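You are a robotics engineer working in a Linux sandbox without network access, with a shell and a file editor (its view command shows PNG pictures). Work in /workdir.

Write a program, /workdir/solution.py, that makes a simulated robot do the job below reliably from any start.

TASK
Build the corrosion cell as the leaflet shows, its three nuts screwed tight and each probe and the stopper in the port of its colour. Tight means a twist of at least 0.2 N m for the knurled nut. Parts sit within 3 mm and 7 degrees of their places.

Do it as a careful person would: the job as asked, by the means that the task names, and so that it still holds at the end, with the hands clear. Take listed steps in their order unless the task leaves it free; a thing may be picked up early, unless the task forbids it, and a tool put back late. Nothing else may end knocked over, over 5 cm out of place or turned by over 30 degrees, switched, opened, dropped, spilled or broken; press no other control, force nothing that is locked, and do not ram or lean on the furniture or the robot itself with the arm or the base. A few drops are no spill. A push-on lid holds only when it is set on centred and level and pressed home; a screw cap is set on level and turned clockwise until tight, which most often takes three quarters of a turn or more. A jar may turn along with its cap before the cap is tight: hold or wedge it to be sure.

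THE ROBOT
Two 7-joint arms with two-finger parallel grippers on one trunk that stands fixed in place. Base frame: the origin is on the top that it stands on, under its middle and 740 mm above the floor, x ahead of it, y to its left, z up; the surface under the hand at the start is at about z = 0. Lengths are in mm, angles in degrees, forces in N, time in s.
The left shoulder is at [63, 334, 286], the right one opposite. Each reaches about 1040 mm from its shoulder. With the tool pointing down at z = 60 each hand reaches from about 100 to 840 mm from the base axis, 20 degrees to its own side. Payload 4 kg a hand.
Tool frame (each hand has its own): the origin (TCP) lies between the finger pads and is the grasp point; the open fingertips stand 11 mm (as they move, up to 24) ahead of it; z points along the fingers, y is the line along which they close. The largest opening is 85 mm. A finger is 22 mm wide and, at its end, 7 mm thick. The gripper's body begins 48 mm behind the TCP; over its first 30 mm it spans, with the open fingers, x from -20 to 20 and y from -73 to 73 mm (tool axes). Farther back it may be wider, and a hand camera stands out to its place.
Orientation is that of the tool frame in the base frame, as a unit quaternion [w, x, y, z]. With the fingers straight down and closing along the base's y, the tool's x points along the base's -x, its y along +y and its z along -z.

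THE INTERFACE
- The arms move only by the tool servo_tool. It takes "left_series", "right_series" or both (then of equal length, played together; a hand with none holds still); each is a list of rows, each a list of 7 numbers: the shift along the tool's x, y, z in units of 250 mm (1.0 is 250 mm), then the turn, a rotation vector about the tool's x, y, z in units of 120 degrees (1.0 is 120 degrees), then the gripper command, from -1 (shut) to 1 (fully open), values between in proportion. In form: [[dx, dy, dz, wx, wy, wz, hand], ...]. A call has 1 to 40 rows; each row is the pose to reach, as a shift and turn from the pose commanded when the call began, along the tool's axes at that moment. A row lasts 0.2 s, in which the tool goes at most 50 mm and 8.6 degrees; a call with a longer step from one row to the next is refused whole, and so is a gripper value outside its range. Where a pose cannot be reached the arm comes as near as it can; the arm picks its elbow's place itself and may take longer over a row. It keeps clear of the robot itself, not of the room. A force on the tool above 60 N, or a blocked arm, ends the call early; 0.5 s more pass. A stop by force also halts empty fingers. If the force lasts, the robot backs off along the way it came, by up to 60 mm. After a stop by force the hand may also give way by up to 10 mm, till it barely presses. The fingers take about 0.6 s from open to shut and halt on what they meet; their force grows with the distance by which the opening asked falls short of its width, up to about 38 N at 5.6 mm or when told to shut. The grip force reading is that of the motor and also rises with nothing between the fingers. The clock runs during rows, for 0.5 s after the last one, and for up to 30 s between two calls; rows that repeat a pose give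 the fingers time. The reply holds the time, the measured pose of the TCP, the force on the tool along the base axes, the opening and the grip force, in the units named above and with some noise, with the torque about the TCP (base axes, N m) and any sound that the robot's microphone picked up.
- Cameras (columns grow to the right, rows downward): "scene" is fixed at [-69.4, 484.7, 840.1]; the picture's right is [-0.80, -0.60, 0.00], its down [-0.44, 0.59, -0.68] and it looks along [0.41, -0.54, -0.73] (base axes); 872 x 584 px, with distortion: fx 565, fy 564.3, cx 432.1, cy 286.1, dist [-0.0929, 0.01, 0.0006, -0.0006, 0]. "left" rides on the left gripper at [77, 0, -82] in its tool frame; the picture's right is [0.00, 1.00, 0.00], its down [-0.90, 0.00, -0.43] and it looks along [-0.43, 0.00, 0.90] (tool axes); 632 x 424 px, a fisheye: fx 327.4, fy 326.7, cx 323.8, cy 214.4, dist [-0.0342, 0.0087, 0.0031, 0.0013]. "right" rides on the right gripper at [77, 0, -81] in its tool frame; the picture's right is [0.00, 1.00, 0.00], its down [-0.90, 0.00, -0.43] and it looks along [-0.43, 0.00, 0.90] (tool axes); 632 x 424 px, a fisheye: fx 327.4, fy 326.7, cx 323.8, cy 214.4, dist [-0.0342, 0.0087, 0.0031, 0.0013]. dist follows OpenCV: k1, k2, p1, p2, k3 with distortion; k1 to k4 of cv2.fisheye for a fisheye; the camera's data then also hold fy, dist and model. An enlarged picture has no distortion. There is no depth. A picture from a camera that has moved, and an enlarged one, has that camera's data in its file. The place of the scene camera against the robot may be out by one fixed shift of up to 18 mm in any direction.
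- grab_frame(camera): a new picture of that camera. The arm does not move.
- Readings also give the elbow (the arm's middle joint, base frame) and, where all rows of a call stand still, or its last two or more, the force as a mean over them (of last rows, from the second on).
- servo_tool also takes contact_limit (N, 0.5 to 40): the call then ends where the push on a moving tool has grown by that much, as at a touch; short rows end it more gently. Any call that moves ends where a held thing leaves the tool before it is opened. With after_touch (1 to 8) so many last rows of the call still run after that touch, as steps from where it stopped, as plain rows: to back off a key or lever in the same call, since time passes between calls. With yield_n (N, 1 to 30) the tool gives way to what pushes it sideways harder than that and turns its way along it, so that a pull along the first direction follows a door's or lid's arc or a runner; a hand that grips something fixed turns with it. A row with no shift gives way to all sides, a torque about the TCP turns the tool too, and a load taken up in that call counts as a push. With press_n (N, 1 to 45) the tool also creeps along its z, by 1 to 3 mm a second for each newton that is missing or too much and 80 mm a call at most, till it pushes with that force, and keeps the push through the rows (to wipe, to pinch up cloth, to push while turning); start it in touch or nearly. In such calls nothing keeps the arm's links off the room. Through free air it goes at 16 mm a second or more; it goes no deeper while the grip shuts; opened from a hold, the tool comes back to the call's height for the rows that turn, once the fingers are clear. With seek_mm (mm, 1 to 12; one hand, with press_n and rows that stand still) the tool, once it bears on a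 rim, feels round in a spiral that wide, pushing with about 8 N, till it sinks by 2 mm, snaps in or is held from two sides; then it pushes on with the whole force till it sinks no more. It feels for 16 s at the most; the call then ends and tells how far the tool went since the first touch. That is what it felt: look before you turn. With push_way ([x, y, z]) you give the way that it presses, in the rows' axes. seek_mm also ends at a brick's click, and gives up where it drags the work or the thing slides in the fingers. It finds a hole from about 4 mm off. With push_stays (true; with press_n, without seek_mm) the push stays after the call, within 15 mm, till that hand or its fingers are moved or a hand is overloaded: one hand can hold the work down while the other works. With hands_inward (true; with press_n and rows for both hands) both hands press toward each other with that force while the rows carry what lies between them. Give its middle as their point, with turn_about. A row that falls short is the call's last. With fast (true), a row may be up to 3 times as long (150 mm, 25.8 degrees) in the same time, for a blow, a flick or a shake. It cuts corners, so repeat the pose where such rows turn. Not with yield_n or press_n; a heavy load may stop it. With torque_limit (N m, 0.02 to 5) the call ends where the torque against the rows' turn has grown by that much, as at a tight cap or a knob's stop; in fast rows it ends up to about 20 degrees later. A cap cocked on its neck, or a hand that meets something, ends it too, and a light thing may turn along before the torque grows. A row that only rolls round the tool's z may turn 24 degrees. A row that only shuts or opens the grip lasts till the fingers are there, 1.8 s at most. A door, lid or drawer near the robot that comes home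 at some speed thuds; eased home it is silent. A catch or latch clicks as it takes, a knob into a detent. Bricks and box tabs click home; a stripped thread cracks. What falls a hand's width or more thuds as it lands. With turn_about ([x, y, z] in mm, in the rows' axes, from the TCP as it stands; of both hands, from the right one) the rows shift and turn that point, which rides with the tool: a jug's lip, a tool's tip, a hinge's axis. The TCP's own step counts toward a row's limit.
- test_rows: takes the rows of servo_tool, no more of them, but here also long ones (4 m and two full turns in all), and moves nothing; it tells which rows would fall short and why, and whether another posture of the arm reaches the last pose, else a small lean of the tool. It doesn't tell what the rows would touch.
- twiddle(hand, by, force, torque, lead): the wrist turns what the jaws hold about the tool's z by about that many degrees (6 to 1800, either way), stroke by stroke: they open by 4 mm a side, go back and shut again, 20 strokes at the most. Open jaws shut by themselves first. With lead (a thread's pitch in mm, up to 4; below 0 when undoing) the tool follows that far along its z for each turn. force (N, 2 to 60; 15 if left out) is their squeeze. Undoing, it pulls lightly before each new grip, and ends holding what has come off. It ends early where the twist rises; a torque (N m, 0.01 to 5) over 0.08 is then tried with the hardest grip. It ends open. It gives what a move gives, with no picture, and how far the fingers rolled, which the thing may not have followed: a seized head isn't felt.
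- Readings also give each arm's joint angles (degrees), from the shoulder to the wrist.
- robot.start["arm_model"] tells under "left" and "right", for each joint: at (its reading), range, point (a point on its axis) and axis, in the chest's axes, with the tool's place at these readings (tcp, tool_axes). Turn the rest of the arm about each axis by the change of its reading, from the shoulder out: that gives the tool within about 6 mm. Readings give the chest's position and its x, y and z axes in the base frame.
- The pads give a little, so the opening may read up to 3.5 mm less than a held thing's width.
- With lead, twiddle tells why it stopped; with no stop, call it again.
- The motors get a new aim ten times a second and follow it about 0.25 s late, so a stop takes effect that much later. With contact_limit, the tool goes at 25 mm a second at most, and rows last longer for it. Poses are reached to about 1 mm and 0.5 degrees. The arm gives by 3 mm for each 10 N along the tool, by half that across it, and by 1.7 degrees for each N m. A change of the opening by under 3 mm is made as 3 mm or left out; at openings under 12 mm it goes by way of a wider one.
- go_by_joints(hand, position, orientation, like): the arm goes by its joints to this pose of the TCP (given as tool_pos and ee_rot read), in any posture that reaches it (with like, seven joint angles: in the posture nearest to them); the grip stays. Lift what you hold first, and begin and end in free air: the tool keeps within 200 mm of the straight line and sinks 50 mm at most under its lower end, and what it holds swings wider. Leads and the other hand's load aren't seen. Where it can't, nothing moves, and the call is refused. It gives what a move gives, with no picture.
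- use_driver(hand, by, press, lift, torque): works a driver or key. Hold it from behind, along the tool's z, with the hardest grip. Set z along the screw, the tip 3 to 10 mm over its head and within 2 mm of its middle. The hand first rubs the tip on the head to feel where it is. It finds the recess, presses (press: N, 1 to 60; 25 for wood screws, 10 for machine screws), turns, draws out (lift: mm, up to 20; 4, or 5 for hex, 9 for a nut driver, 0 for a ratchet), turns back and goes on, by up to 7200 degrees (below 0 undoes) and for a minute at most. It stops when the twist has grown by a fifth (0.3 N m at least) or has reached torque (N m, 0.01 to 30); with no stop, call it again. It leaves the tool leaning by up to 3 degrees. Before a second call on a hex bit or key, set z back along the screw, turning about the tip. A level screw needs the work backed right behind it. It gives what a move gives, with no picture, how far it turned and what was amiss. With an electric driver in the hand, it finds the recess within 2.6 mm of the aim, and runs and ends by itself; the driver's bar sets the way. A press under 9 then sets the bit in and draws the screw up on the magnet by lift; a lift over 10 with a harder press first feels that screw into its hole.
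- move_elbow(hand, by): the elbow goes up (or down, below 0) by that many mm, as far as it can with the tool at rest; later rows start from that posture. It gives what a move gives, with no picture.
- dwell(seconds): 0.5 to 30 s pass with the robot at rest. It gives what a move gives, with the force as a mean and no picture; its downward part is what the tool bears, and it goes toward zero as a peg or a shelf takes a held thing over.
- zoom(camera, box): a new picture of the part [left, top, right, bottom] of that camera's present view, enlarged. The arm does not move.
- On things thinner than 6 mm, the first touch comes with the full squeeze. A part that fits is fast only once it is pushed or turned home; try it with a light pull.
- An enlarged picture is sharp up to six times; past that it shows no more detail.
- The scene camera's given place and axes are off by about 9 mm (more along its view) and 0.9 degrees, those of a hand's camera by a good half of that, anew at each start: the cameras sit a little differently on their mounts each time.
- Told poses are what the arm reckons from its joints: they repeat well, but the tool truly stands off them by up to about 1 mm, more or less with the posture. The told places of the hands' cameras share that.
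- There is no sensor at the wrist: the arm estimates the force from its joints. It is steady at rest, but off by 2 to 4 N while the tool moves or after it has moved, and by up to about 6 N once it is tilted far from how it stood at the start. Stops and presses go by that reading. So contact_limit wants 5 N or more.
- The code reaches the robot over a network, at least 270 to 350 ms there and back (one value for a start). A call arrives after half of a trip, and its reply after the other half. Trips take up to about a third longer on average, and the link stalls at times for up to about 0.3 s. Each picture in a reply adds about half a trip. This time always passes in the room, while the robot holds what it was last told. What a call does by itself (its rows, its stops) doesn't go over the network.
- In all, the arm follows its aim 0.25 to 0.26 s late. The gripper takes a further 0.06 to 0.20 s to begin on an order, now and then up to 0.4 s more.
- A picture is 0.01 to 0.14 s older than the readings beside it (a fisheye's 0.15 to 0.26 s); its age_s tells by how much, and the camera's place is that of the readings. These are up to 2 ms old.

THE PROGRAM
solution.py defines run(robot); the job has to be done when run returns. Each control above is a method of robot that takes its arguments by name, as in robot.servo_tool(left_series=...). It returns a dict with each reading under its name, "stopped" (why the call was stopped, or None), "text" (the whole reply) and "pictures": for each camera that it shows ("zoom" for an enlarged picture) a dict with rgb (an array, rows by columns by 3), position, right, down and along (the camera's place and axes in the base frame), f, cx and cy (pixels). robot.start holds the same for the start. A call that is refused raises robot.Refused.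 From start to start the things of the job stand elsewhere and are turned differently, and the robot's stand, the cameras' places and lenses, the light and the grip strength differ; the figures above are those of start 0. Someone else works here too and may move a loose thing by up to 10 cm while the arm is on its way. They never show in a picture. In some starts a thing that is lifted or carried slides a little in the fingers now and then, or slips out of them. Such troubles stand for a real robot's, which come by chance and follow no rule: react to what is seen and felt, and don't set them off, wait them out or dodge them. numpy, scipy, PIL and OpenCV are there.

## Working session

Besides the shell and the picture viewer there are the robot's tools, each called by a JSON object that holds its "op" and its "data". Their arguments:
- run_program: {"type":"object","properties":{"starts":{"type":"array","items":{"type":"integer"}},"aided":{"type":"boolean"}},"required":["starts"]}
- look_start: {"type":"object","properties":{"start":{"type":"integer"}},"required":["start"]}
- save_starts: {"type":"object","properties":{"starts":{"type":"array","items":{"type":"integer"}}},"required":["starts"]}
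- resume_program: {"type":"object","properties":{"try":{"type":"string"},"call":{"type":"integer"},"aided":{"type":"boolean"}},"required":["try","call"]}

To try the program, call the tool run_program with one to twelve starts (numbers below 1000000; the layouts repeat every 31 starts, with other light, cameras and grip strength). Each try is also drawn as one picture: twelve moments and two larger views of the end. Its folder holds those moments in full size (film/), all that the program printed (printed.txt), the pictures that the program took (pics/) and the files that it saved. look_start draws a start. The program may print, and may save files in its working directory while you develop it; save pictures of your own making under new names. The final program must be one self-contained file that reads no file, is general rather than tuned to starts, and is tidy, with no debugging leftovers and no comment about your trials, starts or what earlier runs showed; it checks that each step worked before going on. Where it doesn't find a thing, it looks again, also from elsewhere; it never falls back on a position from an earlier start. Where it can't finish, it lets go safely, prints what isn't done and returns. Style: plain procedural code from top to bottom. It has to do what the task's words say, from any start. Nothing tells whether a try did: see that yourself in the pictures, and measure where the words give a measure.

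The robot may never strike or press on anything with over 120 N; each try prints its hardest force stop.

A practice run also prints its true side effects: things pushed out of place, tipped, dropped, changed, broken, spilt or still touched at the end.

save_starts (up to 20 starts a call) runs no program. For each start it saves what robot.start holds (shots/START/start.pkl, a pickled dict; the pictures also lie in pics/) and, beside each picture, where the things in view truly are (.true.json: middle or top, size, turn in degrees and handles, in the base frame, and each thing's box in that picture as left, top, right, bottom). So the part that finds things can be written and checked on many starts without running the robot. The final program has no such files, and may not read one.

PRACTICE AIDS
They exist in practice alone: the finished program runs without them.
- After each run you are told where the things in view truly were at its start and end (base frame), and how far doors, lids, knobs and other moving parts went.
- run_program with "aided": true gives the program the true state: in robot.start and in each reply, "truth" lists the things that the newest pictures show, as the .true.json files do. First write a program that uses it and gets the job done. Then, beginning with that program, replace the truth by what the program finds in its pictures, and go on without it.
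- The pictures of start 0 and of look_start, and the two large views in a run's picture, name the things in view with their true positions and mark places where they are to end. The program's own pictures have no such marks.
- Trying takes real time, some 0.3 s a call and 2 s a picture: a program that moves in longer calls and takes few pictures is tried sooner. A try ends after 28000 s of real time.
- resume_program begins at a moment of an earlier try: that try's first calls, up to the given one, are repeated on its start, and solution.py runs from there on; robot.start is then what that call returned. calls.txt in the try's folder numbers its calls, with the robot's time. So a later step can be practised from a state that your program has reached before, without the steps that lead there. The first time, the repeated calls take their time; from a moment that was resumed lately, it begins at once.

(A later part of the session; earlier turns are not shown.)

```bash
cd /workdir && cat src/p2_plan.py
```

```text
# ---------------------------------------------------------------- choosing grips that reach and touch nothing

def beads(points, radius=0.0):
    points = np.asarray(points, float)
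    return np.column_stack([points, np.full(len(points), radius)])


def body(thing):
    """A thing's upper surface, as beads: rows of x, y, z and radius."""
    if thing.kind == "base":
        side = np.linspace(-PLATE_HALF, PLATE_HALF, 15)
        studs = [STUD_RADIUS * spoke(a) + z * UP for a in STUD_BEARINGS for z in np.arange(STUD_TOP - 3, 14, -6)]
        parts = [beads(grid(side, side, [PLATE_TOP])), beads(circle(58.5, 22, 60), 3), beads(studs, 3)]
    elif thing.kind == "holder":
        x, y = HOLDER_HALF
        parts = [beads(grid(np.linspace(-x, x, 21), np.linspace(-y, y, 15), [HOLDER_TOP])),
                 beads(grid(np.linspace(-x, x, 15), [-y, y], [20, 40, 60, 80])),
                 beads(grid([-x, x], np.linspace(-y, y, 11), [20, 40, 60, 80])),
                 beads(grid(np.linspace(-x, x, 21), [-y - 4, y + 4], [4]))]
    elif thing.kind == "leaflet":
        panel = grid(np.linspace(-LEAFLET_HALF, LEAFLET_HALF, 29), np.linspace(0, LEAFLET_DEPTH, 23), [0])
        parts = [beads(panel + np.outer(panel[:, 1], UP) * LEAFLET_TOP / LEAFLET_DEPTH, 2 + 4 * panel[:, 1] / LEAFLET_DEPTH)]
    elif thing.kind == "lid":
        rim = lid_rim(LID_THICKNESS, 60)
        parts = [beads(rim), beads(rim * [0.6, 0.6, 1]), beads(circle(BOSS_RADIUS, SHAPES["lid"].height, 12))]
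    else:
        shape = SHAPES[thing.kind]
        top = shape.height + (8 if thing.kind == "probe" else 0)
        parts = [beads(circle(shape.radius, z, int(shape.radius) + 4)) for z in np.arange(top, 0, -20)]
    rows = np.vstack(parts)
    return np.column_stack([on(thing, rows[:, :3]), rows[:, 3]])


def robot_body():
    """The trunk between the arms, and the arms' own columns."""
    pole = np.linspace([0, 0, 105], [-180, 0, 800], 50)
    plate = grid(np.linspace(-118, 76, 21), np.linspace(-32, 32, 7), [88, 112])
    parts = [beads(pole, 21), beads(plate, 3), beads(grid([0], [0], np.arange(0, 70, 10)), 54)]
    for x, y, z in SHOULDER.values():
        parts += [beads(grid([x], [y], np.arange(0, z, 15)), 51), beads([[x, y, z]], 76)]
    return np.vstack(parts)


def obstacles(without=()):
    return np.vstack([robot_body()] + [body(thing) for name, thing in state.things.items() if name not in without])


def hand_boxes(width):
    """The hand in its own frame, as the low and high corners of boxes."""
    half, tip = width / 2, fingertip(width)
    span = 64 + width / 8
    return np.array([
        [[-11, half, tip - 12], [11, half + 8, tip]],
        [[-11, -half - 8, tip - 12], [11, -half, tip]],
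        [[-11, half, tip - 45], [11, half + 13, tip - 12]],
        [[-11, -half - 13, tip - 45], [11, -half, tip - 12]],
        [[-19, 0.7 * half, -60], [19, half + 33, tip - 41]],
        [[-19, -half - 33, -60], [19, -0.7 * half, tip - 41]],
        [[-20, -span, -100], [20, span, -55]],
        [[-38, -42, -330], [38, 42, -82]],
        [[-54, -20, -118], [-30, 20, -82]],
        [[30, -16, -125], [104, 16, -78]],
        [[30, -50, -165], [82, 50, -138]],
    ], float)


def room(boxes, p, R, rows):
    """The least distance from boxes that ride on the tool to these beads, up to 40 mm."""
    local = (rows[:, :3] - p) @ R
    low, high = boxes[:, 0].min(0), boxes[:, 1].max(0)
    near = (np.abs(local - (low + high) / 2) < (high - low) / 2 + rows[:, 3:] + 40).all(1)
    outside = np.maximum(np.maximum(boxes[:, :1] - local[near], local[near] - boxes[:, 1:]), 0)
    return (np.linalg.norm(outside, axis=2) - rows[near, 3]).min(initial=40.0)


def lowest_points(boxes, p, R):
    return p[2] + np.minimum(boxes[:, 0] * R[2], boxes[:, 1] * R[2]).sum(1)


def clears_table(p, R):
    """Whether all of the hand but the fingers stays well above the table."""
    return lowest_points(hand_boxes(40)[4:], p, R).min() > 18


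def clearance(p, R, width, way, rows):
    """The least distance from the hand to these beads as it comes down, and then along way to the pose."""
    boxes = hand_boxes(width)
    rows = rows[rows[:, 2] + rows[:, 3] > lowest_points(boxes, p, R).min() - 1]
    offsets = [back * way for back in (0, 35, 80, HOVER)] + [HOVER * way + up * UP for up in (70, 150)]
    return min(room(boxes, p + offset, R, rows) for offset in offsets)


def strain(hand, p, R):
    """How awkward a pose is for the arm; infinite where it is out of reach."""
    distance = np.linalg.norm(wrist_of(hand, p, R))
    if not 262 < distance < 700:
        return math.inf
    joints, twist = posture(hand, p, R), twist_of(hand, p, R)
    swing_angle, _, _, _, roll, bend, spin = np.abs(joints)
    if joints[5] < -15:  # The wrist gets there by rolling round, not by bending back.
        roll, spin = 180 - roll, 180 - spin
    if swing_angle > 150 or bend > 110 or roll > 135 or abs(twist) > 165:
        return math.inf
    twist_when_upright = twist + wrap(bearing(wrist_of(hand, p, R)) - bearing(p - SHOULDER[hand]))
    near_limits = 2 * max(0, spin - 140, abs(twist) - 150, abs(twist_when_upright) - 150) + max(0, bend - 95)
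    return (spin / 60) ** 2 + (roll / 40) ** 2 + near_limits + max(0, 310 - distance, distance - 630) / 5


def pose_cost(hand, p, R, width, way, rows):
    cost = strain(hand, p, R)
    if math.isinf(cost):
        return cost
    least = clearance(p, R, width, way, rows)
    return math.inf if least < 3 else cost + 60 / least


def new_grip(kind, lean=0.0, tip=0.0, side=1):
    """A way to hold a thing. tip: the change of lean on the way; side: of the tube's axis; play: of the open fingers."""
    return SimpleNamespace(lean=lean, tip=tip, side=side, width=SHAPES[kind].width, play=20.0, makeshift=False)


def makeshift_grips(thing, lean):
    """Ways to get a lying thing out of a tight place: the pads skew to its axis, or on its rod. along: where on its axis."""
    shape, rod = SHAPES[thing.kind], rod_of(thing.name)
    ways = [(skew, shape.height / 2, np.abs(spoke(skew)) @ [shape.width, shape.height, 0]) for skew in SKEWS.get(thing.kind, ())]
    ways += [(skew, -along, 2 * ROD_RADIUS + 0.4 * abs(skew)) for along in np.arange(rod - 8, 12, -20) for skew in (0, 20, -20)]
    ways += [(90, (shape.height - rod) / 2, shape.height + rod)] if 0 < rod < 30 else []
    return [SimpleNamespace(lean=lean, tip=0.0, side=1, width=float(width), play=11.0, makeshift=True, skew=skew, along=along)
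            for skew, along, width in ways]


def grip_pose(thing, heading, grip):
    """Where the tool stands when it holds a thing, the pads clear of what it rests on now and after the tip."""
    shape, R, axis = SHAPES[thing.kind], tool_axes(heading, grip.lean), thing.axes[:, 2]
    gap = 3.0 if thing.kind == "disc" and grip.lean else shape.gap
    pad, on_rod = np.array([11 * R[:, 0], 8 * R[:, 2]]), grip.makeshift and grip.along < 0
    if grip.makeshift:
        pinch = on(thing, grip.along * UP) - (shape.radius - 12) * R[:, 2]
    else:
        pinch = thing.at + grip.side * shape.wall * R[:, 1] + (gap + np.abs(pad @ axis).sum()) * axis
    for up in (UP, R @ tool_axes(heading, grip.lean + grip.tip)[2]):
        floor = on(thing, -rod_of(thing.name) * UP) @ up - 2 if on_rod else underside(thing, up) + 2.5
        pinch = pinch + max(0.0, floor + np.abs(pad @ up).sum() - pinch @ up) * up
    return pinch - (fingertip(grip.width) - 8) * R[:, 2], R


def way_in(kind, R):
    """Probes are approached and left straight from above, everything else along the fingers."""
    return UP if kind == "probe" else -R[:, 2]


def snags(thing, way, rows):
    """Whether a thing that is drawn off along a slanting way runs into these beads."""
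    shape = SHAPES[thing.kind]
    local = (rows[:, :3] - middle_of(thing) - np.outer([30, 60, 90, HOVER], way)[:, None]) @ thing.axes
    inside = (np.hypot(local[..., 0], local[..., 1]) - shape.radius < rows[:, 3] + 3) & (np.abs(local[..., 2]) - shape.height / 2 < rows[:, 3] + 3)
    return way[2] < 0.999 and inside.any()


def pose_costs(hand, thing, poses, width, rows):
    """What speaks against each of these poses of a hand at a thing."""
    p, R = poses[0]
    rows = rows[np.hypot(*(rows[:, :2] - p[:2]).T) < 260 + 2 * SHAPES[thing.kind].wall + 450 * math.hypot(*R[:2, 2])]
    costs = np.array([pose_cost(hand, p, R, min(width, 85), way_in(thing.kind, R), rows) for p, R in poses])
    return np.array([cost + 40 * (cost < math.inf and snags(thing, way_in(thing.kind, R), rows)) for cost, (_, R) in zip(costs, poses)])


def facings(thing):
    """The headings at which the pads can close across a thing, each set with the thing's tilt toward them."""
    if lie_of(thing) != 90:
        return [(HEADINGS, lie_of(thing))]
    azimuth, tilt = np.array([bearing(thing.axes[:, 2])]), tilt_of(thing)
    return [(azimuth, tilt), (azimuth + 180, -tilt)]


def grips(thing, goal, leans):
    """The ways to take a thing and have it lie as at goal, the plainest first: cost, grip, first and last headings."""
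    kind, shape, options = thing.kind, SHAPES[thing.kind], []
    for (firsts, before), (lasts, after), lean in itertools.product(facings(thing), facings(goal), leans):
        tip = wrap(after - before)
        cost = max(abs(lean), abs(lean + tip)) + max(0, tip) / 3 * (kind == "probe")
        if abs(tip) < 120 and abs(wrap(lean - before)) <= shape.slant:
            options += [(cost, new_grip(kind, lean, tip, side), firsts, lasts) for side in ((1, -1) if shape.wall else (1,))]
        if lie_of(thing) == lie_of(goal) == 90 and abs(tip) < 20 and lean in LEANS:
            options += [(abs(lean) + (20 if grip.skew == 90 else 60), grip, firsts + grip.skew, lasts + grip.skew)
                        for grip in makeshift_grips(thing, lean)]
    return sorted(options, key=lambda option: option[0])


def plan_carry(thing, goal, leans, shunned=()):
    """The cheapest way for one hand to take a thing and set it down at goal, or None."""
    rows, keyed = obstacles([thing.name]), goal.seat and thing.kind == "lid"
    best = None
    for askew, grip, firsts, lasts in grips(thing, goal, leans):
        if cost_of(best) < askew + 12:
            break
        lasts = lasts + (wrap(yaw_of(goal) - yaw_of(thing)) if keyed else 0.0)
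        p, R = grip_pose(thing, firsts[0], grip)
        hold, last = (thing.at - p) @ R, tool_axes(lasts[0], grip.lean + grip.tip)
        if not (clears_table(p, R) and clears_table(goal.at - last @ hold, last)):
            continue
        taking = [grip_pose(thing, heading, grip) for heading in firsts]
        for hand in HANDS:
            take = pose_costs(hand, thing, taking, grip.width + grip.play, rows)
            for earlier in shunned:
                if (earlier.hand, earlier.lean) == (hand, grip.lean):
                    take[np.abs(wrap(firsts - earlier.take)) < 25] += 15
            if np.isinf(take).all():
                continue
            leaving = [(goal.at - R @ hold, R) for R in [tool_axes(heading, grip.lean + grip.tip) for heading in lasts]]
            leave = pose_costs(hand, goal, leaving, grip.width + 12, rows)
            i = np.argmin(take + leave if keyed else take)
            j = i if keyed else np.argmin(leave)
            if askew + take[i] + leave[j] < cost_of(best):
                best = SimpleNamespace(**vars(grip), hand=hand, take=firsts[i], leave=lasts[j], goal=goal, cost=askew + take[i] + leave[j])
    return best


def cost_of(plan):
    return plan.cost if plan else math.inf


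def as_goal(thing, seat=False):
    """A goal is the thing as it is to end. Its entry is how far it goes into something on the way there."""
    entry = ENTRY[thing.kind] if seat and thing.kind in ENTRY else 0.0 if lie_of(thing) else rod_of(thing.name)
    return SimpleNamespace(**{**vars(thing), "entry": entry, "seat": seat})


def off_table(at):
    """How far a place lies outside that part of the table on which the kit and the robot stand."""
    return (state.table @ [at[0], at[1], 1]).max()


def resting_goals(name, lie=0):
    """Ways to put a thing down on the bare table so that it can be taken again, the roomiest places first."""
    rows, shape = obstacles([name]), SHAPES[state.things[name].kind]
    rows = rows[rows[:, 2] - rows[:, 3] < 200]
    radius = math.hypot(shape.radius, shape.height / 2 + rod_of(name)) if lie == 90 else shape.radius
    places = []
    for at in grid(np.arange(130, 521, 20), np.arange(-400, 401, 20), [0]):
        free = (np.hypot(*(rows[:, :2] - at[:2]).T) - rows[:, 3]).min() - radius
        reach = [apart(at, SHOULDER[hand]) for hand in HANDS]
        if free > 15 and off_table(at) < -radius and max(reach) < 660 and min(reach) > 200:
            places.append((min(free, 90) - 0.1 * abs(min(reach) - 400), at))
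    chosen = []
    for _, at in sorted(places, key=lambda place: -place[0]):
        if all(apart(at, other) > 50 for other in chosen):
            chosen.append(at)
    return [as_goal(laid(name, at, lie, yaw)) for at in chosen[:8] for yaw in (range(0, 360, 45) if lie == 90 else [0])]


def plan_righting(thing, seat, shunned):
    """Plans the next step for a thing that has fallen over: to upright, or to lie where it can be set upright."""
    uprights = [seat] if thing.kind == "probe" else resting_goals(thing.name)[:3]

    def to_upright(start, shunned=()):
        return min([plan_carry(start, goal, TIPPING_LEANS, shunned) for goal in uprights], key=cost_of, default=None)

    best = to_upright(thing, shunned)
    least = cost_of(best)
    for k, goal in enumerate(resting_goals(thing.name, 90) if lie_of(thing) else ()):
        if least < 100 + 2 * k:
            break
        first = plan_carry(thing, goal, TIPPING_LEANS, shunned)
        onward = min(cost_of(first and to_upright(goal)), 110 if lie_of(thing) == 180 else math.inf)  # Lying, it can still be turned.
        cost = max(cost_of(first), onward) + 25
        if cost < least:
            best, least = first, cost
    if not best and lie_of(thing) == 180:
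        best = min([plan_carry(thing, goal, LEANS, shunned) for goal in resting_goals(thing.name, 180)[:2]], key=cost_of, default=None)
    return best


def plan_move(name, seat, shunned):
    """Plans the way to the seat; where no upright grip does it, the way to a resting place on the table."""
    thing = state.things[name]
    if name == "tube" and lie_of(thing) == 90:  # Its two ends are alike.
        plans = [(plan_righting(end, seat, shunned), end) for end in (thing, upended(thing))]
        best, state.things[name] = min(plans, key=lambda pair: cost_of(pair[0]) + 100 * bool(pair[0] and lie_of(pair[0].goal)))
        return best
    if tilt_of(thing) > 4:
        return plan_righting(thing, seat, shunned)
    if thing.kind == "probe":
        return plan_carry(thing, seat, LEANS[:7], shunned)
    best = plan_carry(thing, seat, (0,), shunned)
    least = cost_of(best)
    for goal in resting_goals(name) if least > 35 else ():
        goal.axes = thing.axes
        onward = plan_carry(goal, seat, (0,))
        first = plan_carry(thing, goal, LEANS, shunned) if cost_of(onward) + 15 < least else None
        if first and max(first.cost - abs(first.lean), onward.cost) + 15 < least:
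            best, least = first, max(first.cost - abs(first.lean), onward.cost) + 15
        if least < 45 and not best.goal.seat:
            break
    return best


def plan_stance(name):
    """The hand, the middle heading and the sweep to either side with which a nut on its stud can be turned."""
    grip = new_grip("nut")
    poses, rows = [grip_pose(state.things[name], heading, grip) for heading in HEADINGS], obstacles([name])
    costs = {hand: pose_costs(hand, state.things[name], poses, grip.width + 16, rows) for hand in HANDS}
    options = []
    for hand in HANDS:
        for tens in (9, 7, 5, 3):
            worst = ndimage.maximum_filter1d(costs[hand], 2 * tens + 1, mode="wrap")
            options.append((worst.min() + 4 * (9 - tens), hand, HEADINGS[np.argmin(worst)], 10.0 * tens))
    cost, hand, heading, sweep = min(options)
    if math.isinf(cost):
        raise Unfinished(f"no hand can turn the {name}")
    return SimpleNamespace(**vars(grip), hand=hand, heading=heading, sweep=sweep)


def rim_pose(nut, push):
    """Where the tool stands when the ends of its shut pads bear on a nut's rim, ready to push it round."""
    outward = spoke(push.way + 90)
    R = turn(np.cross(UP, outward), 12) @ tool_axes(push.heading)
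    rim = nut.at + SHAPES["nut"].height * UP + (SHAPES["nut"].radius - 2) * outward - 7 * spoke(push.way)
    return rim - fingertip(0) * R[:, 2], R


def plan_push(name):
    """The hand, its heading and the way to push a nut's rim.

    A push toward the cell's middle is least apt to tip it. An outstretched arm pushes well only away from its shoulder.
    """
    nut, rows, options = state.things[name], obstacles([name]), []
    for hand, astray, facing in itertools.product(HANDS, range(-75, 76, 15), (0, 180)):
        way = bearing(state.things["base"].at - nut.at) + astray
        push = SimpleNamespace(hand=hand, way=way, heading=way + facing)
        p, R = rim_pose(nut, push)
        stretch, inward = max(0.0, apart(p, SHOULDER[hand]) - 400), 1 - spoke(way) @ spoke(bearing(p - SHOULDER[hand]))
        push.cost = pose_cost(hand, p + 20 * UP, R, 0, UP, rows) + (astray / 25) ** 2 + stretch * inward / 40
        options.append(push)
    best = min(options, key=cost_of)
    if math.isinf(best.cost):
        raise Unfinished(f"no hand can tighten the {name}")
    return best


def overflown(poses, rows):
    """At how many of these poses the tool stands over one of these beads."""
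    return sum((np.hypot(*(rows[:, :2] - p[:2]).T) - rows[:, 3]).min() < 35 for p, _ in poses)


def route(hand, first, last, bow=0.0):
    """Poses from one pose to another at its height. The wrist goes straight, but for a bow and the arm's own column."""
    wrists = [wrist_of(hand, *pose) for pose in (first, last)]
    (a0, a1), (r0, r1) = [bearing(wrist) for wrist in wrists], [math.hypot(*wrist[:2]) for wrist in wrists]
    t0, t1 = [twist_of(hand, *pose) for pose in (first, last)]
    lean0, lean1 = [turn(UP, -heading_of(R)) @ R for _, R in (first, last)]
    span, poses = (a1 - a0) / 180, [first]
    for s in np.linspace(0.125, 1, 8):
        chord = max(np.sinc(span), 0.0) / (np.sinc(span * (1 - s)) * (1 - s) / r0 + np.sinc(span * s) * s / r1)
        radius = r1 if s == 1 else max(chord + bow * math.sin(math.pi * s), min(r0, r1, 230))
        azimuth = a0 + s * (a1 - a0)
        R = turn(UP, azimuth + t0 + s * (t1 - t0)) @ turn(rotvec(lean1 @ lean0.T), s) @ lean0
        p = level_with(SHOULDER[hand] + radius * spoke(azimuth) + WRIST_TO_TCP * R[:, 2], first[0][2])
        poses += steps(poses[-1], within_reach(hand, p, R), 36)
    return poses[1:]
```

```bash
cd /workdir && cat src/p3_camera.py
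```

```text
# ---------------------------------------------------------------- the hand cameras

def mount(view, correction):
    """Sets a view's camera pose from the tool's pose and a correction of the mount (a shift and a turn)."""
    view.eye = view.p + view.R @ (CAMERA_PLACE + correction[:3])
    view.axes = view.R @ turn(correction[3:6], 1) @ CAMERA_AXES


def make_view(hand, picture, p, width):
    axes = Rotation.from_matrix(np.array([picture["right"], picture["down"], picture["along"]]).T).as_matrix()
    view = SimpleNamespace(hand=hand, picture=picture, p=np.array(p, float), R=axes @ CAMERA_AXES.T, width=width)
    view.rgb = cv2.GaussianBlur(picture["rgb"].astype(np.float32), (0, 0), 0.7)
    mount(view, state.mounts[hand])
    return view


def look(hand):
    ask("dwell", seconds=0.5)
    picture = ask("grab_frame", camera=hand)["pictures"][hand]
    return make_view(hand, picture, tool_pose(hand)[0], opening(hand))


def project(view, points):
    """Pixels of points in the base frame, by the fisheye model."""
    picture, v = view.picture, (points - view.eye) @ view.axes
    r = np.maximum(np.hypot(v[..., 0], v[..., 1]), 1e-9)
    angle = np.arctan2(r, v[..., 2])
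    scale = angle * np.polyval([*picture["dist"][::-1], 1.0], angle ** 2) / r
    return v[..., :2] * scale[..., None] * [picture["f"], picture["fy"]] + [picture["cx"] - 0.5, picture["cy"] - 0.5]


def sample(image, pixels):
    """Values of an image at a two-dimensional array of pixels."""
    return cv2.remap(image, pixels.astype(np.float32), None, cv2.INTER_LINEAR, borderMode=cv2.BORDER_REPLICATE)


def in_frame(view, pixels):
    rows, columns = view.rgb.shape[:2]
    middle = np.array([columns, rows]) / 2
    return (np.abs(pixels - middle) < middle - 4).all(-1) & (np.linalg.norm(pixels - middle, axis=-1) < 1.03 * view.picture["f"])


def solids(thing):
    """The opaque convex pieces of a thing, each as its corners."""
    if thing.kind == "base":
        pieces = [grid([-PLATE_HALF, PLATE_HALF], [-PLATE_HALF, PLATE_HALF], [0, PLATE_TOP])]
        pieces += [STUD_RADIUS * spoke(a) + drum(3.5, PLATE_TOP, STUD_TOP, 6) for a in STUD_BEARINGS]
    elif thing.kind == "holder":
        pieces = [grid(*np.outer(HOLDER_HALF, [-1, 1]), [0, HOLDER_TOP])]
    elif thing.kind == "leaflet":
        ends = [-LEAFLET_HALF, LEAFLET_HALF]
        pieces = [np.vstack([grid(ends, [0], [0]), grid(ends, [LEAFLET_DEPTH], [0, LEAFLET_TOP])])]
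    elif thing.kind == "lid":
        pieces = [np.vstack([lid_rim(z, 24) for z in (0, LID_THICKNESS)]), drum(BOSS_RADIUS, LID_THICKNESS, SHAPES["lid"].height, 12)]
    else:
        pieces = [] if thing.kind == "tube" else [drum(SHAPES[thing.kind].radius + 0.5, 0, SHAPES[thing.kind].height, 12)]
    return [on(thing, piece) for piece in pieces]


def hand_solids(view):
    margin = 1.5 if state.calibrated[view.hand] else 9.0
    return [view.p + grid(*zip(low - margin, high + margin)) @ view.R.T for low, high in hand_boxes(view.width)[:7]]


def robot_solids():
    pieces = [drum(48, 0, 60, 10), grid([-118, 74], [-30, 30], [85, 110]),
              np.vstack([circle(19, 105, 8), circle(19, 800, 8) - [180, 0, 0]])]
    return pieces + [drum(50, 0, 335, 10) + shoulder * [1, 1, 0] for shoulder in SHOULDER.values()]


def hidden(points, eye, pieces):
    """Which points lie behind one of these convex pieces, seen from the eye."""
    result = np.zeros(len(points), bool)
    rays = eye - points
    lengths = np.linalg.norm(rays, axis=1)
    for corners in pieces:
        middle = corners.mean(0)
        off_ray = np.linalg.norm(np.cross(eye - middle, rays), axis=1) / lengths
        near = np.flatnonzero(~result & (off_ray < np.linalg.norm(corners - middle, axis=1).max()))
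        if len(near):
            planes = np.unique(ConvexHull(corners).equations.round(6), axis=0)
            rate = rays[near] @ planes[:, :3].T + 1e-12
            crossing = -(points[near] @ planes[:, :3].T + planes[:, 3]) / rate
            enters = np.maximum(np.where(rate < 0, crossing, -np.inf).max(1), 1.5 / lengths[near])
            result[near] = enters < np.minimum(np.where(rate > 0, crossing, np.inf).min(1), 1.0)
    return result


def known_solids(without):
    return [piece for name, thing in state.things.items() if name != without for piece in solids(thing)]


def visible(view, points, without=None):
    """Which points a view shows, with the hand, the robot and all known things but one in the way."""
    pieces = hand_solids(view) + robot_solids() + known_solids(without)
    return in_frame(view, project(view, points)) & ~hidden(points, view.eye, pieces)


# ---------------------------------------------------------------- fitting a thing's edges to a picture

def ring_edge(radius, z, middle=(0.0, 0.0, 0.0)):
    """Edges are rows of a point and the edge's direction there."""
    count = int(np.clip(3 * radius, 16, 90))
    angles = np.arange(count) * 360.0 / count
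    return np.hstack([radius * spoke(angles) + z * UP + middle, spoke(angles + 90)])


def line_edge(a, b, count):
    a, b = np.asarray(a, float), np.asarray(b, float)
    return np.hstack([a + np.outer((np.arange(count) + 0.5) / count, b - a), np.tile((b - a) / np.linalg.norm(b - a), (count, 1))])


def loop_edge(corners, count):
    return np.vstack([line_edge(a, b, count) for a, b in zip(corners, np.roll(corners, -1, axis=0))])


def facing(edge, eye):
    """The part of an anticlockwise level outline whose wall is turned to the eye."""
    return edge[(np.cross(edge[:, 3:], UP) * (eye - edge[:, :3])).sum(1) > 0]


def flank_edges(radius, low, high, eye):
    """The two lines along which an upright cylinder curves out of sight."""
    distance = math.hypot(eye[0], eye[1])
    if distance < 1.3 * radius:
        return []
    feet = radius * spoke(bearing(eye) + np.array([-1, 1]) * math.degrees(math.acos(radius / distance)))
    return [line_edge(foot + low * UP, foot + high * UP, int(np.clip((high - low) / 3, 3, 14))) for foot in feet]


def drum_edges(radius, low, high, eye):
    """The flanks and the two rims that an upright cylinder shows to an eye."""
    top, foot = ring_edge(radius, high), ring_edge(radius, low)
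    return flank_edges(radius, low, high, eye) + [top if eye[2] > high else facing(top, eye), foot if eye[2] < low else facing(foot, eye)]


def round_outline(thing, eye):
    """The edges of a disc, a cap, a nut or a probe. A hub or a rod shows only where it has fallen over."""
    kind, radius, height = thing.kind, SHAPES[thing.kind].radius, SHAPES[thing.kind].height
    if thing.in_port:
        return drum_edges(radius, height - 9, height, eye)[:-1]
    head = (radius, HUB_HEIGHT if kind == "nut" else 0.0, height)
    edges = drum_edges(*head, eye)
    if kind in ("nut", "probe") and lie_of(thing):
        stem = (HUB_RADIUS, 0.0, HUB_HEIGHT) if kind == "nut" else (ROD_RADIUS, -rod_of(thing.name), 0.0)
        pairs = (np.vstack(edges), stem), (np.vstack(drum_edges(*stem, eye)), head)
        edges = [rows[~hidden(rows[:, :3], eye, [drum(*other, 16)])] for rows, other in pairs]
    if kind in BORES and eye[2] > height:
        edges += [ring_edge(BORES[kind], height)]
    if kind in BORES and eye[2] < -0.7 * math.hypot(eye[0], eye[1]):
        edges += [ring_edge(*ring) for ring in RECESSES[kind]]
    return edges


def outline(thing, eye):
    """The edges that a thing shows to an eye, both in the thing's own frame."""
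    square = np.array([[-1, -1, 0], [1, -1, 0], [1, 1, 0], [-1, 1, 0]], float)
    if thing.kind == "base":
        rim = loop_edge(square * PLATE_HALF, 30)
        edges = [rim + [0, 0, PLATE_TOP, 0, 0, 0], facing(rim, eye), ring_edge(RING_RADIUS, RING_TOP)]
    elif thing.kind == "holder":
        edges = [loop_edge(square * [*HOLDER_HALF, 0] + HOLDER_TOP * UP, 25)]
    elif thing.kind == "leaflet":
        edges = [loop_edge(np.array([[-LEAFLET_HALF, 0, 0], [LEAFLET_HALF, 0, 0], [LEAFLET_HALF, LEAFLET_DEPTH, LEAFLET_TOP],
                                     [-LEAFLET_HALF, LEAFLET_DEPTH, LEAFLET_TOP]]), 40)]
    elif thing.kind == "lid":
        radius = SHAPES["lid"].radius
        half = math.sqrt(radius ** 2 - LID_FLAT ** 2)
        rim = ring_edge(radius, LID_THICKNESS)
        rim = np.vstack([rim[rim[:, 1] > -LID_FLAT], line_edge([-half, -LID_FLAT, LID_THICKNESS], [half, -LID_FLAT, LID_THICKNESS], 18)])
        edges = [rim, ring_edge(PAINT_RADIUS, SHAPES["lid"].height)]
        edges += [ring_edge(PAINT_RADIUS, LID_THICKNESS, PORT_RADIUS * spoke(port)) for _, _, port in PROBES.values() if port]
        edges += [ring_edge(STUD_HOLE, LID_THICKNESS, STUD_RADIUS * spoke(stud)) for stud in STUD_BEARINGS]
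        edges = [edge + [0, 0, PAINT_RISE, 0, 0, 0] for edge in edges]
    elif thing.kind == "tube":
        outer, height = SHAPES["tube"].radius, SHAPES["tube"].height
        edges = [ring_edge(radius, z) for radius in (outer, TUBE_BORE) for z in (0, height)] + flank_edges(outer, 0, height, eye)
    else:
        edges = round_outline(thing, eye)
    return np.vstack(edges)


def edge_profiles(view, points, directions, reach):
    """Across each edge point, the picture's change of colour per pixel, in half-pixel steps out to reach."""
    pixels = project(view, points)
    along = project(view, points + 0.5 * directions) - pixels
    along /= np.maximum(np.linalg.norm(along, axis=1, keepdims=True), 1e-9)
    across = along[:, ::-1] * [1, -1]
    steps = np.arange(-2 * reach - 1, 2 * reach + 2) / 2
    places = pixels[:, None] + steps[:, None] * across[:, None]
    colours = sum(sample(view.rgb, places + k * along[:, None]) for k in (-1.5, 0, 1.5)) / 3
    gain = max(1.0, 135 / math.exp(state.table_tone[view.hand][0]))  # For a dark picture.
    change = gain * np.linalg.norm(colours[:, 2:] - colours[:, :-2], axis=2)
    return pixels, across, ndimage.gaussian_filter1d(change, 1.0, axis=1)


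def sureness(change):
    return change ** 2 / (change ** 2 + 5.0 ** 2)


def find_edges(view, points, directions):
    """The picture's edge next to each edge point: its pixel, its normal and how sure it is."""
    pixels, across, change = edge_profiles(view, points, directions, 3)
    before, here, after = change[:, :-2], change[:, 1:-1], change[:, 2:]
    steps = np.arange(-5, 6) / 2
    merit = np.where((here > before) & (here >= after), here / (1 + (steps / 1.5) ** 2), 0)
    best = np.arange(len(points)), merit.argmax(1)
    bend = np.minimum(before[best] - 2 * here[best] + after[best], -1e-6)
    offset = steps[best[1]] + np.clip(0.25 * (before[best] - after[best]) / bend, -0.25, 0.25)
    return pixels + offset[:, None] * across, across, sureness(here[best]) * (merit[best] > 0)


def nudged(thing, freedoms, amounts, pivot):
    """A copy of a thing, shifted and turned about the pivot by these amounts of its freedoms."""
    twist = amounts @ np.array([freedom.way for freedom in freedoms])
    R, result = turn(twist[3:], 1), copy_of(thing)
    result.at, result.axes = pivot + R @ (thing.at - pivot) + twist[:3], R @ thing.axes
    return result


def shift(way, search, spread=50.0):
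    """A freedom of a fit: how far to search along it, and how far the thing is expected to stray."""
    return SimpleNamespace(way=np.r_[way, 0, 0, 0], search=search, spread=spread)


def swivel(axis, search, spread=50.0):
    return SimpleNamespace(way=np.r_[0, 0, 0, axis], search=search, spread=spread)


def seen_edges(thing, view):
    """The edges of a thing that a view can show, in the thing's frame, and their share of all its edges."""
    edges = outline(thing, thing.axes.T @ (view.eye - thing.at))
    points = on(thing, edges[:, :3])
    shown = visible(view, points, thing.name)
    if thing.kind in ("base", "lid"):
        shown &= ~hidden(points, view.eye, solids(thing)[1:])
    return edges[shown], shown.mean()


def fit_edges(thing, views, freedoms, pivot=None):
    """Moves a copy of a thing along its freedoms until its edges lie on those in the pictures.

    The copy's support is the share of its visible edges that the pictures bear out; its count tells how many are visible.
    """
    pivot = thing.at if pivot is None else pivot
    seen = [(view, *seen_edges(thing, view)) for view in views]
    seen = [(view, edges) for view, edges, share in seen if share > 0.15]
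    amounts, unit = np.zeros(len(freedoms)), np.eye(len(freedoms))
    if not seen:
        return SimpleNamespace(**{**vars(thing), "support": 0.0, "count": 0})

    def pixels_at(trial):
        moved = nudged(thing, freedoms, trial, pivot)
        return np.vstack([project(view, on(moved, edges[:, :3])) for view, edges in seen])

    def slopes_at(trial, across):
        return np.stack([((pixels_at(trial + 0.1 * e) - pixels_at(trial)) * across).sum(1) * 10 for e in unit], 1)

    def gather(function, trial, *extra):
        moved = nudged(thing, freedoms, trial, pivot)
        found = [function(view, on(moved, edges[:, :3]), edges[:, 3:] @ moved.axes.T, *extra) for view, edges in seen]
        return [np.concatenate(column) for column in zip(*found)]

    search, spread = np.array([[freedom.search, freedom.spread] for freedom in freedoms], float).T
    slopes = slopes_at(amounts, gather(edge_profiles, amounts, 1)[1])
    reach = int(min((np.abs(slopes) @ search).max(), 60)) + 2
    change = gather(edge_profiles, amounts, reach)[2]
    merit = np.sqrt(np.maximum(change - ndimage.uniform_filter1d(change, 21, axis=1), 0).clip(0, 25))
    counts = np.clip(np.ceil(search * np.abs(slopes).max(0)), 0, (12, 12, 12, 8, 4, 2, 2)[np.count_nonzero(search)]).astype(int)
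    merit = ndimage.gaussian_filter1d(merit, max(0.5, (search * np.abs(slopes).max(0) / np.maximum(counts, 1)).max()), axis=1)
    trials = np.stack(np.meshgrid(*[np.arange(-n, n + 1) * s / max(n, 1) for s, n in zip(search, counts)]), -1).reshape(-1, len(freedoms))
    columns = np.rint(2 * (trials @ slopes.T + reach)).astype(int).clip(0, 4 * reach)
    scores = merit[np.arange(len(merit)), columns].mean(1)
    amounts = trials[np.argmax(scores * np.exp(-0.02 * ((trials / spread) ** 2).sum(1)))]
    for _ in range(4):
        found, across, sure = gather(find_edges, amounts)
        for _ in range(2):
            miss, slopes = ((found - pixels_at(amounts)) * across).sum(1), slopes_at(amounts, across)
            weights = sure / (1 + (miss / 0.6) ** 2) * 40 / len(miss)
            normal = slopes.T @ (weights[:, None] * slopes) + np.diag(spread ** -2)
            amounts = amounts + np.linalg.solve(normal, slopes.T @ (weights * miss) - amounts / spread ** 2)
    result = nudged(thing, freedoms, amounts, pivot)
    result.support, result.count = float((sure * (np.abs(miss) < 1.0)).mean()), len(miss)
    return result


def sliding(thing, search, search_turn=4.0):
    """The freedoms of a thing on a level surface."""
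    keyed = thing.kind in ("lid", *FIXTURES) or lie_of(thing) == 90
    return [shift([1, 0, 0], search), shift([0, 1, 0], search)] + [swivel(UP, search_turn, search_turn + 1)] * keyed


def fit_mount(hand, views):
    """Finds how the camera truly sits on a hand, from its views of the base, and tells whether they agree."""
    base = state.things["base"]
    freedoms, spread = sliding(base, 0), np.array([6, 6, 6, 0.6, 0.6, 0.6])
    fits = [fit_edges(fit_edges(base, [view], sliding(base, 20) + [shift(UP, 0, 8)]), [view],
                      sliding(base, 3, 1) + [shift(UP, 6, 8)]) for view in views]
    pairs = [(view, fit) for view, fit in zip(views, fits) if fit.support > 0.4]
    if len(pairs) < 4:
        return False
    x = np.r_[state.mounts[hand], 0, 0, 0]
    for _ in range(3):
        matches = []
        for view, fit in pairs:
            edges = seen_edges(fit, view)[0]
            matches.append((view, edges[:, :3], *find_edges(view, on(fit, edges[:, :3]), edges[:, 3:] @ fit.axes.T)))

        def misses(trial):
            moved, rows = nudged(base, freedoms, trial[6:], base.at), [trial[:6] / spread]
            for view, points, found, across, sure in matches:
                mount(view, trial[:6])
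                rows.append(sure * ((found - project(view, on(moved, points))) * across).sum(1))
            return np.concatenate(rows)

        x = least_squares(misses, least_squares(misses, x, loss="soft_l1").x, loss="cauchy", f_scale=0.6).x
        miss = np.median(np.abs(misses(x)))
        pairs = [(view, nudged(base, freedoms, x[6:], base.at)) for view, _ in pairs]
    if miss > 0.6:
        return False
    state.mounts[hand], state.calibrated[hand], state.things["base"] = x[:6], True, pairs[0][1]
    note("mount", hand, miss, len(pairs), x)
    return True
```

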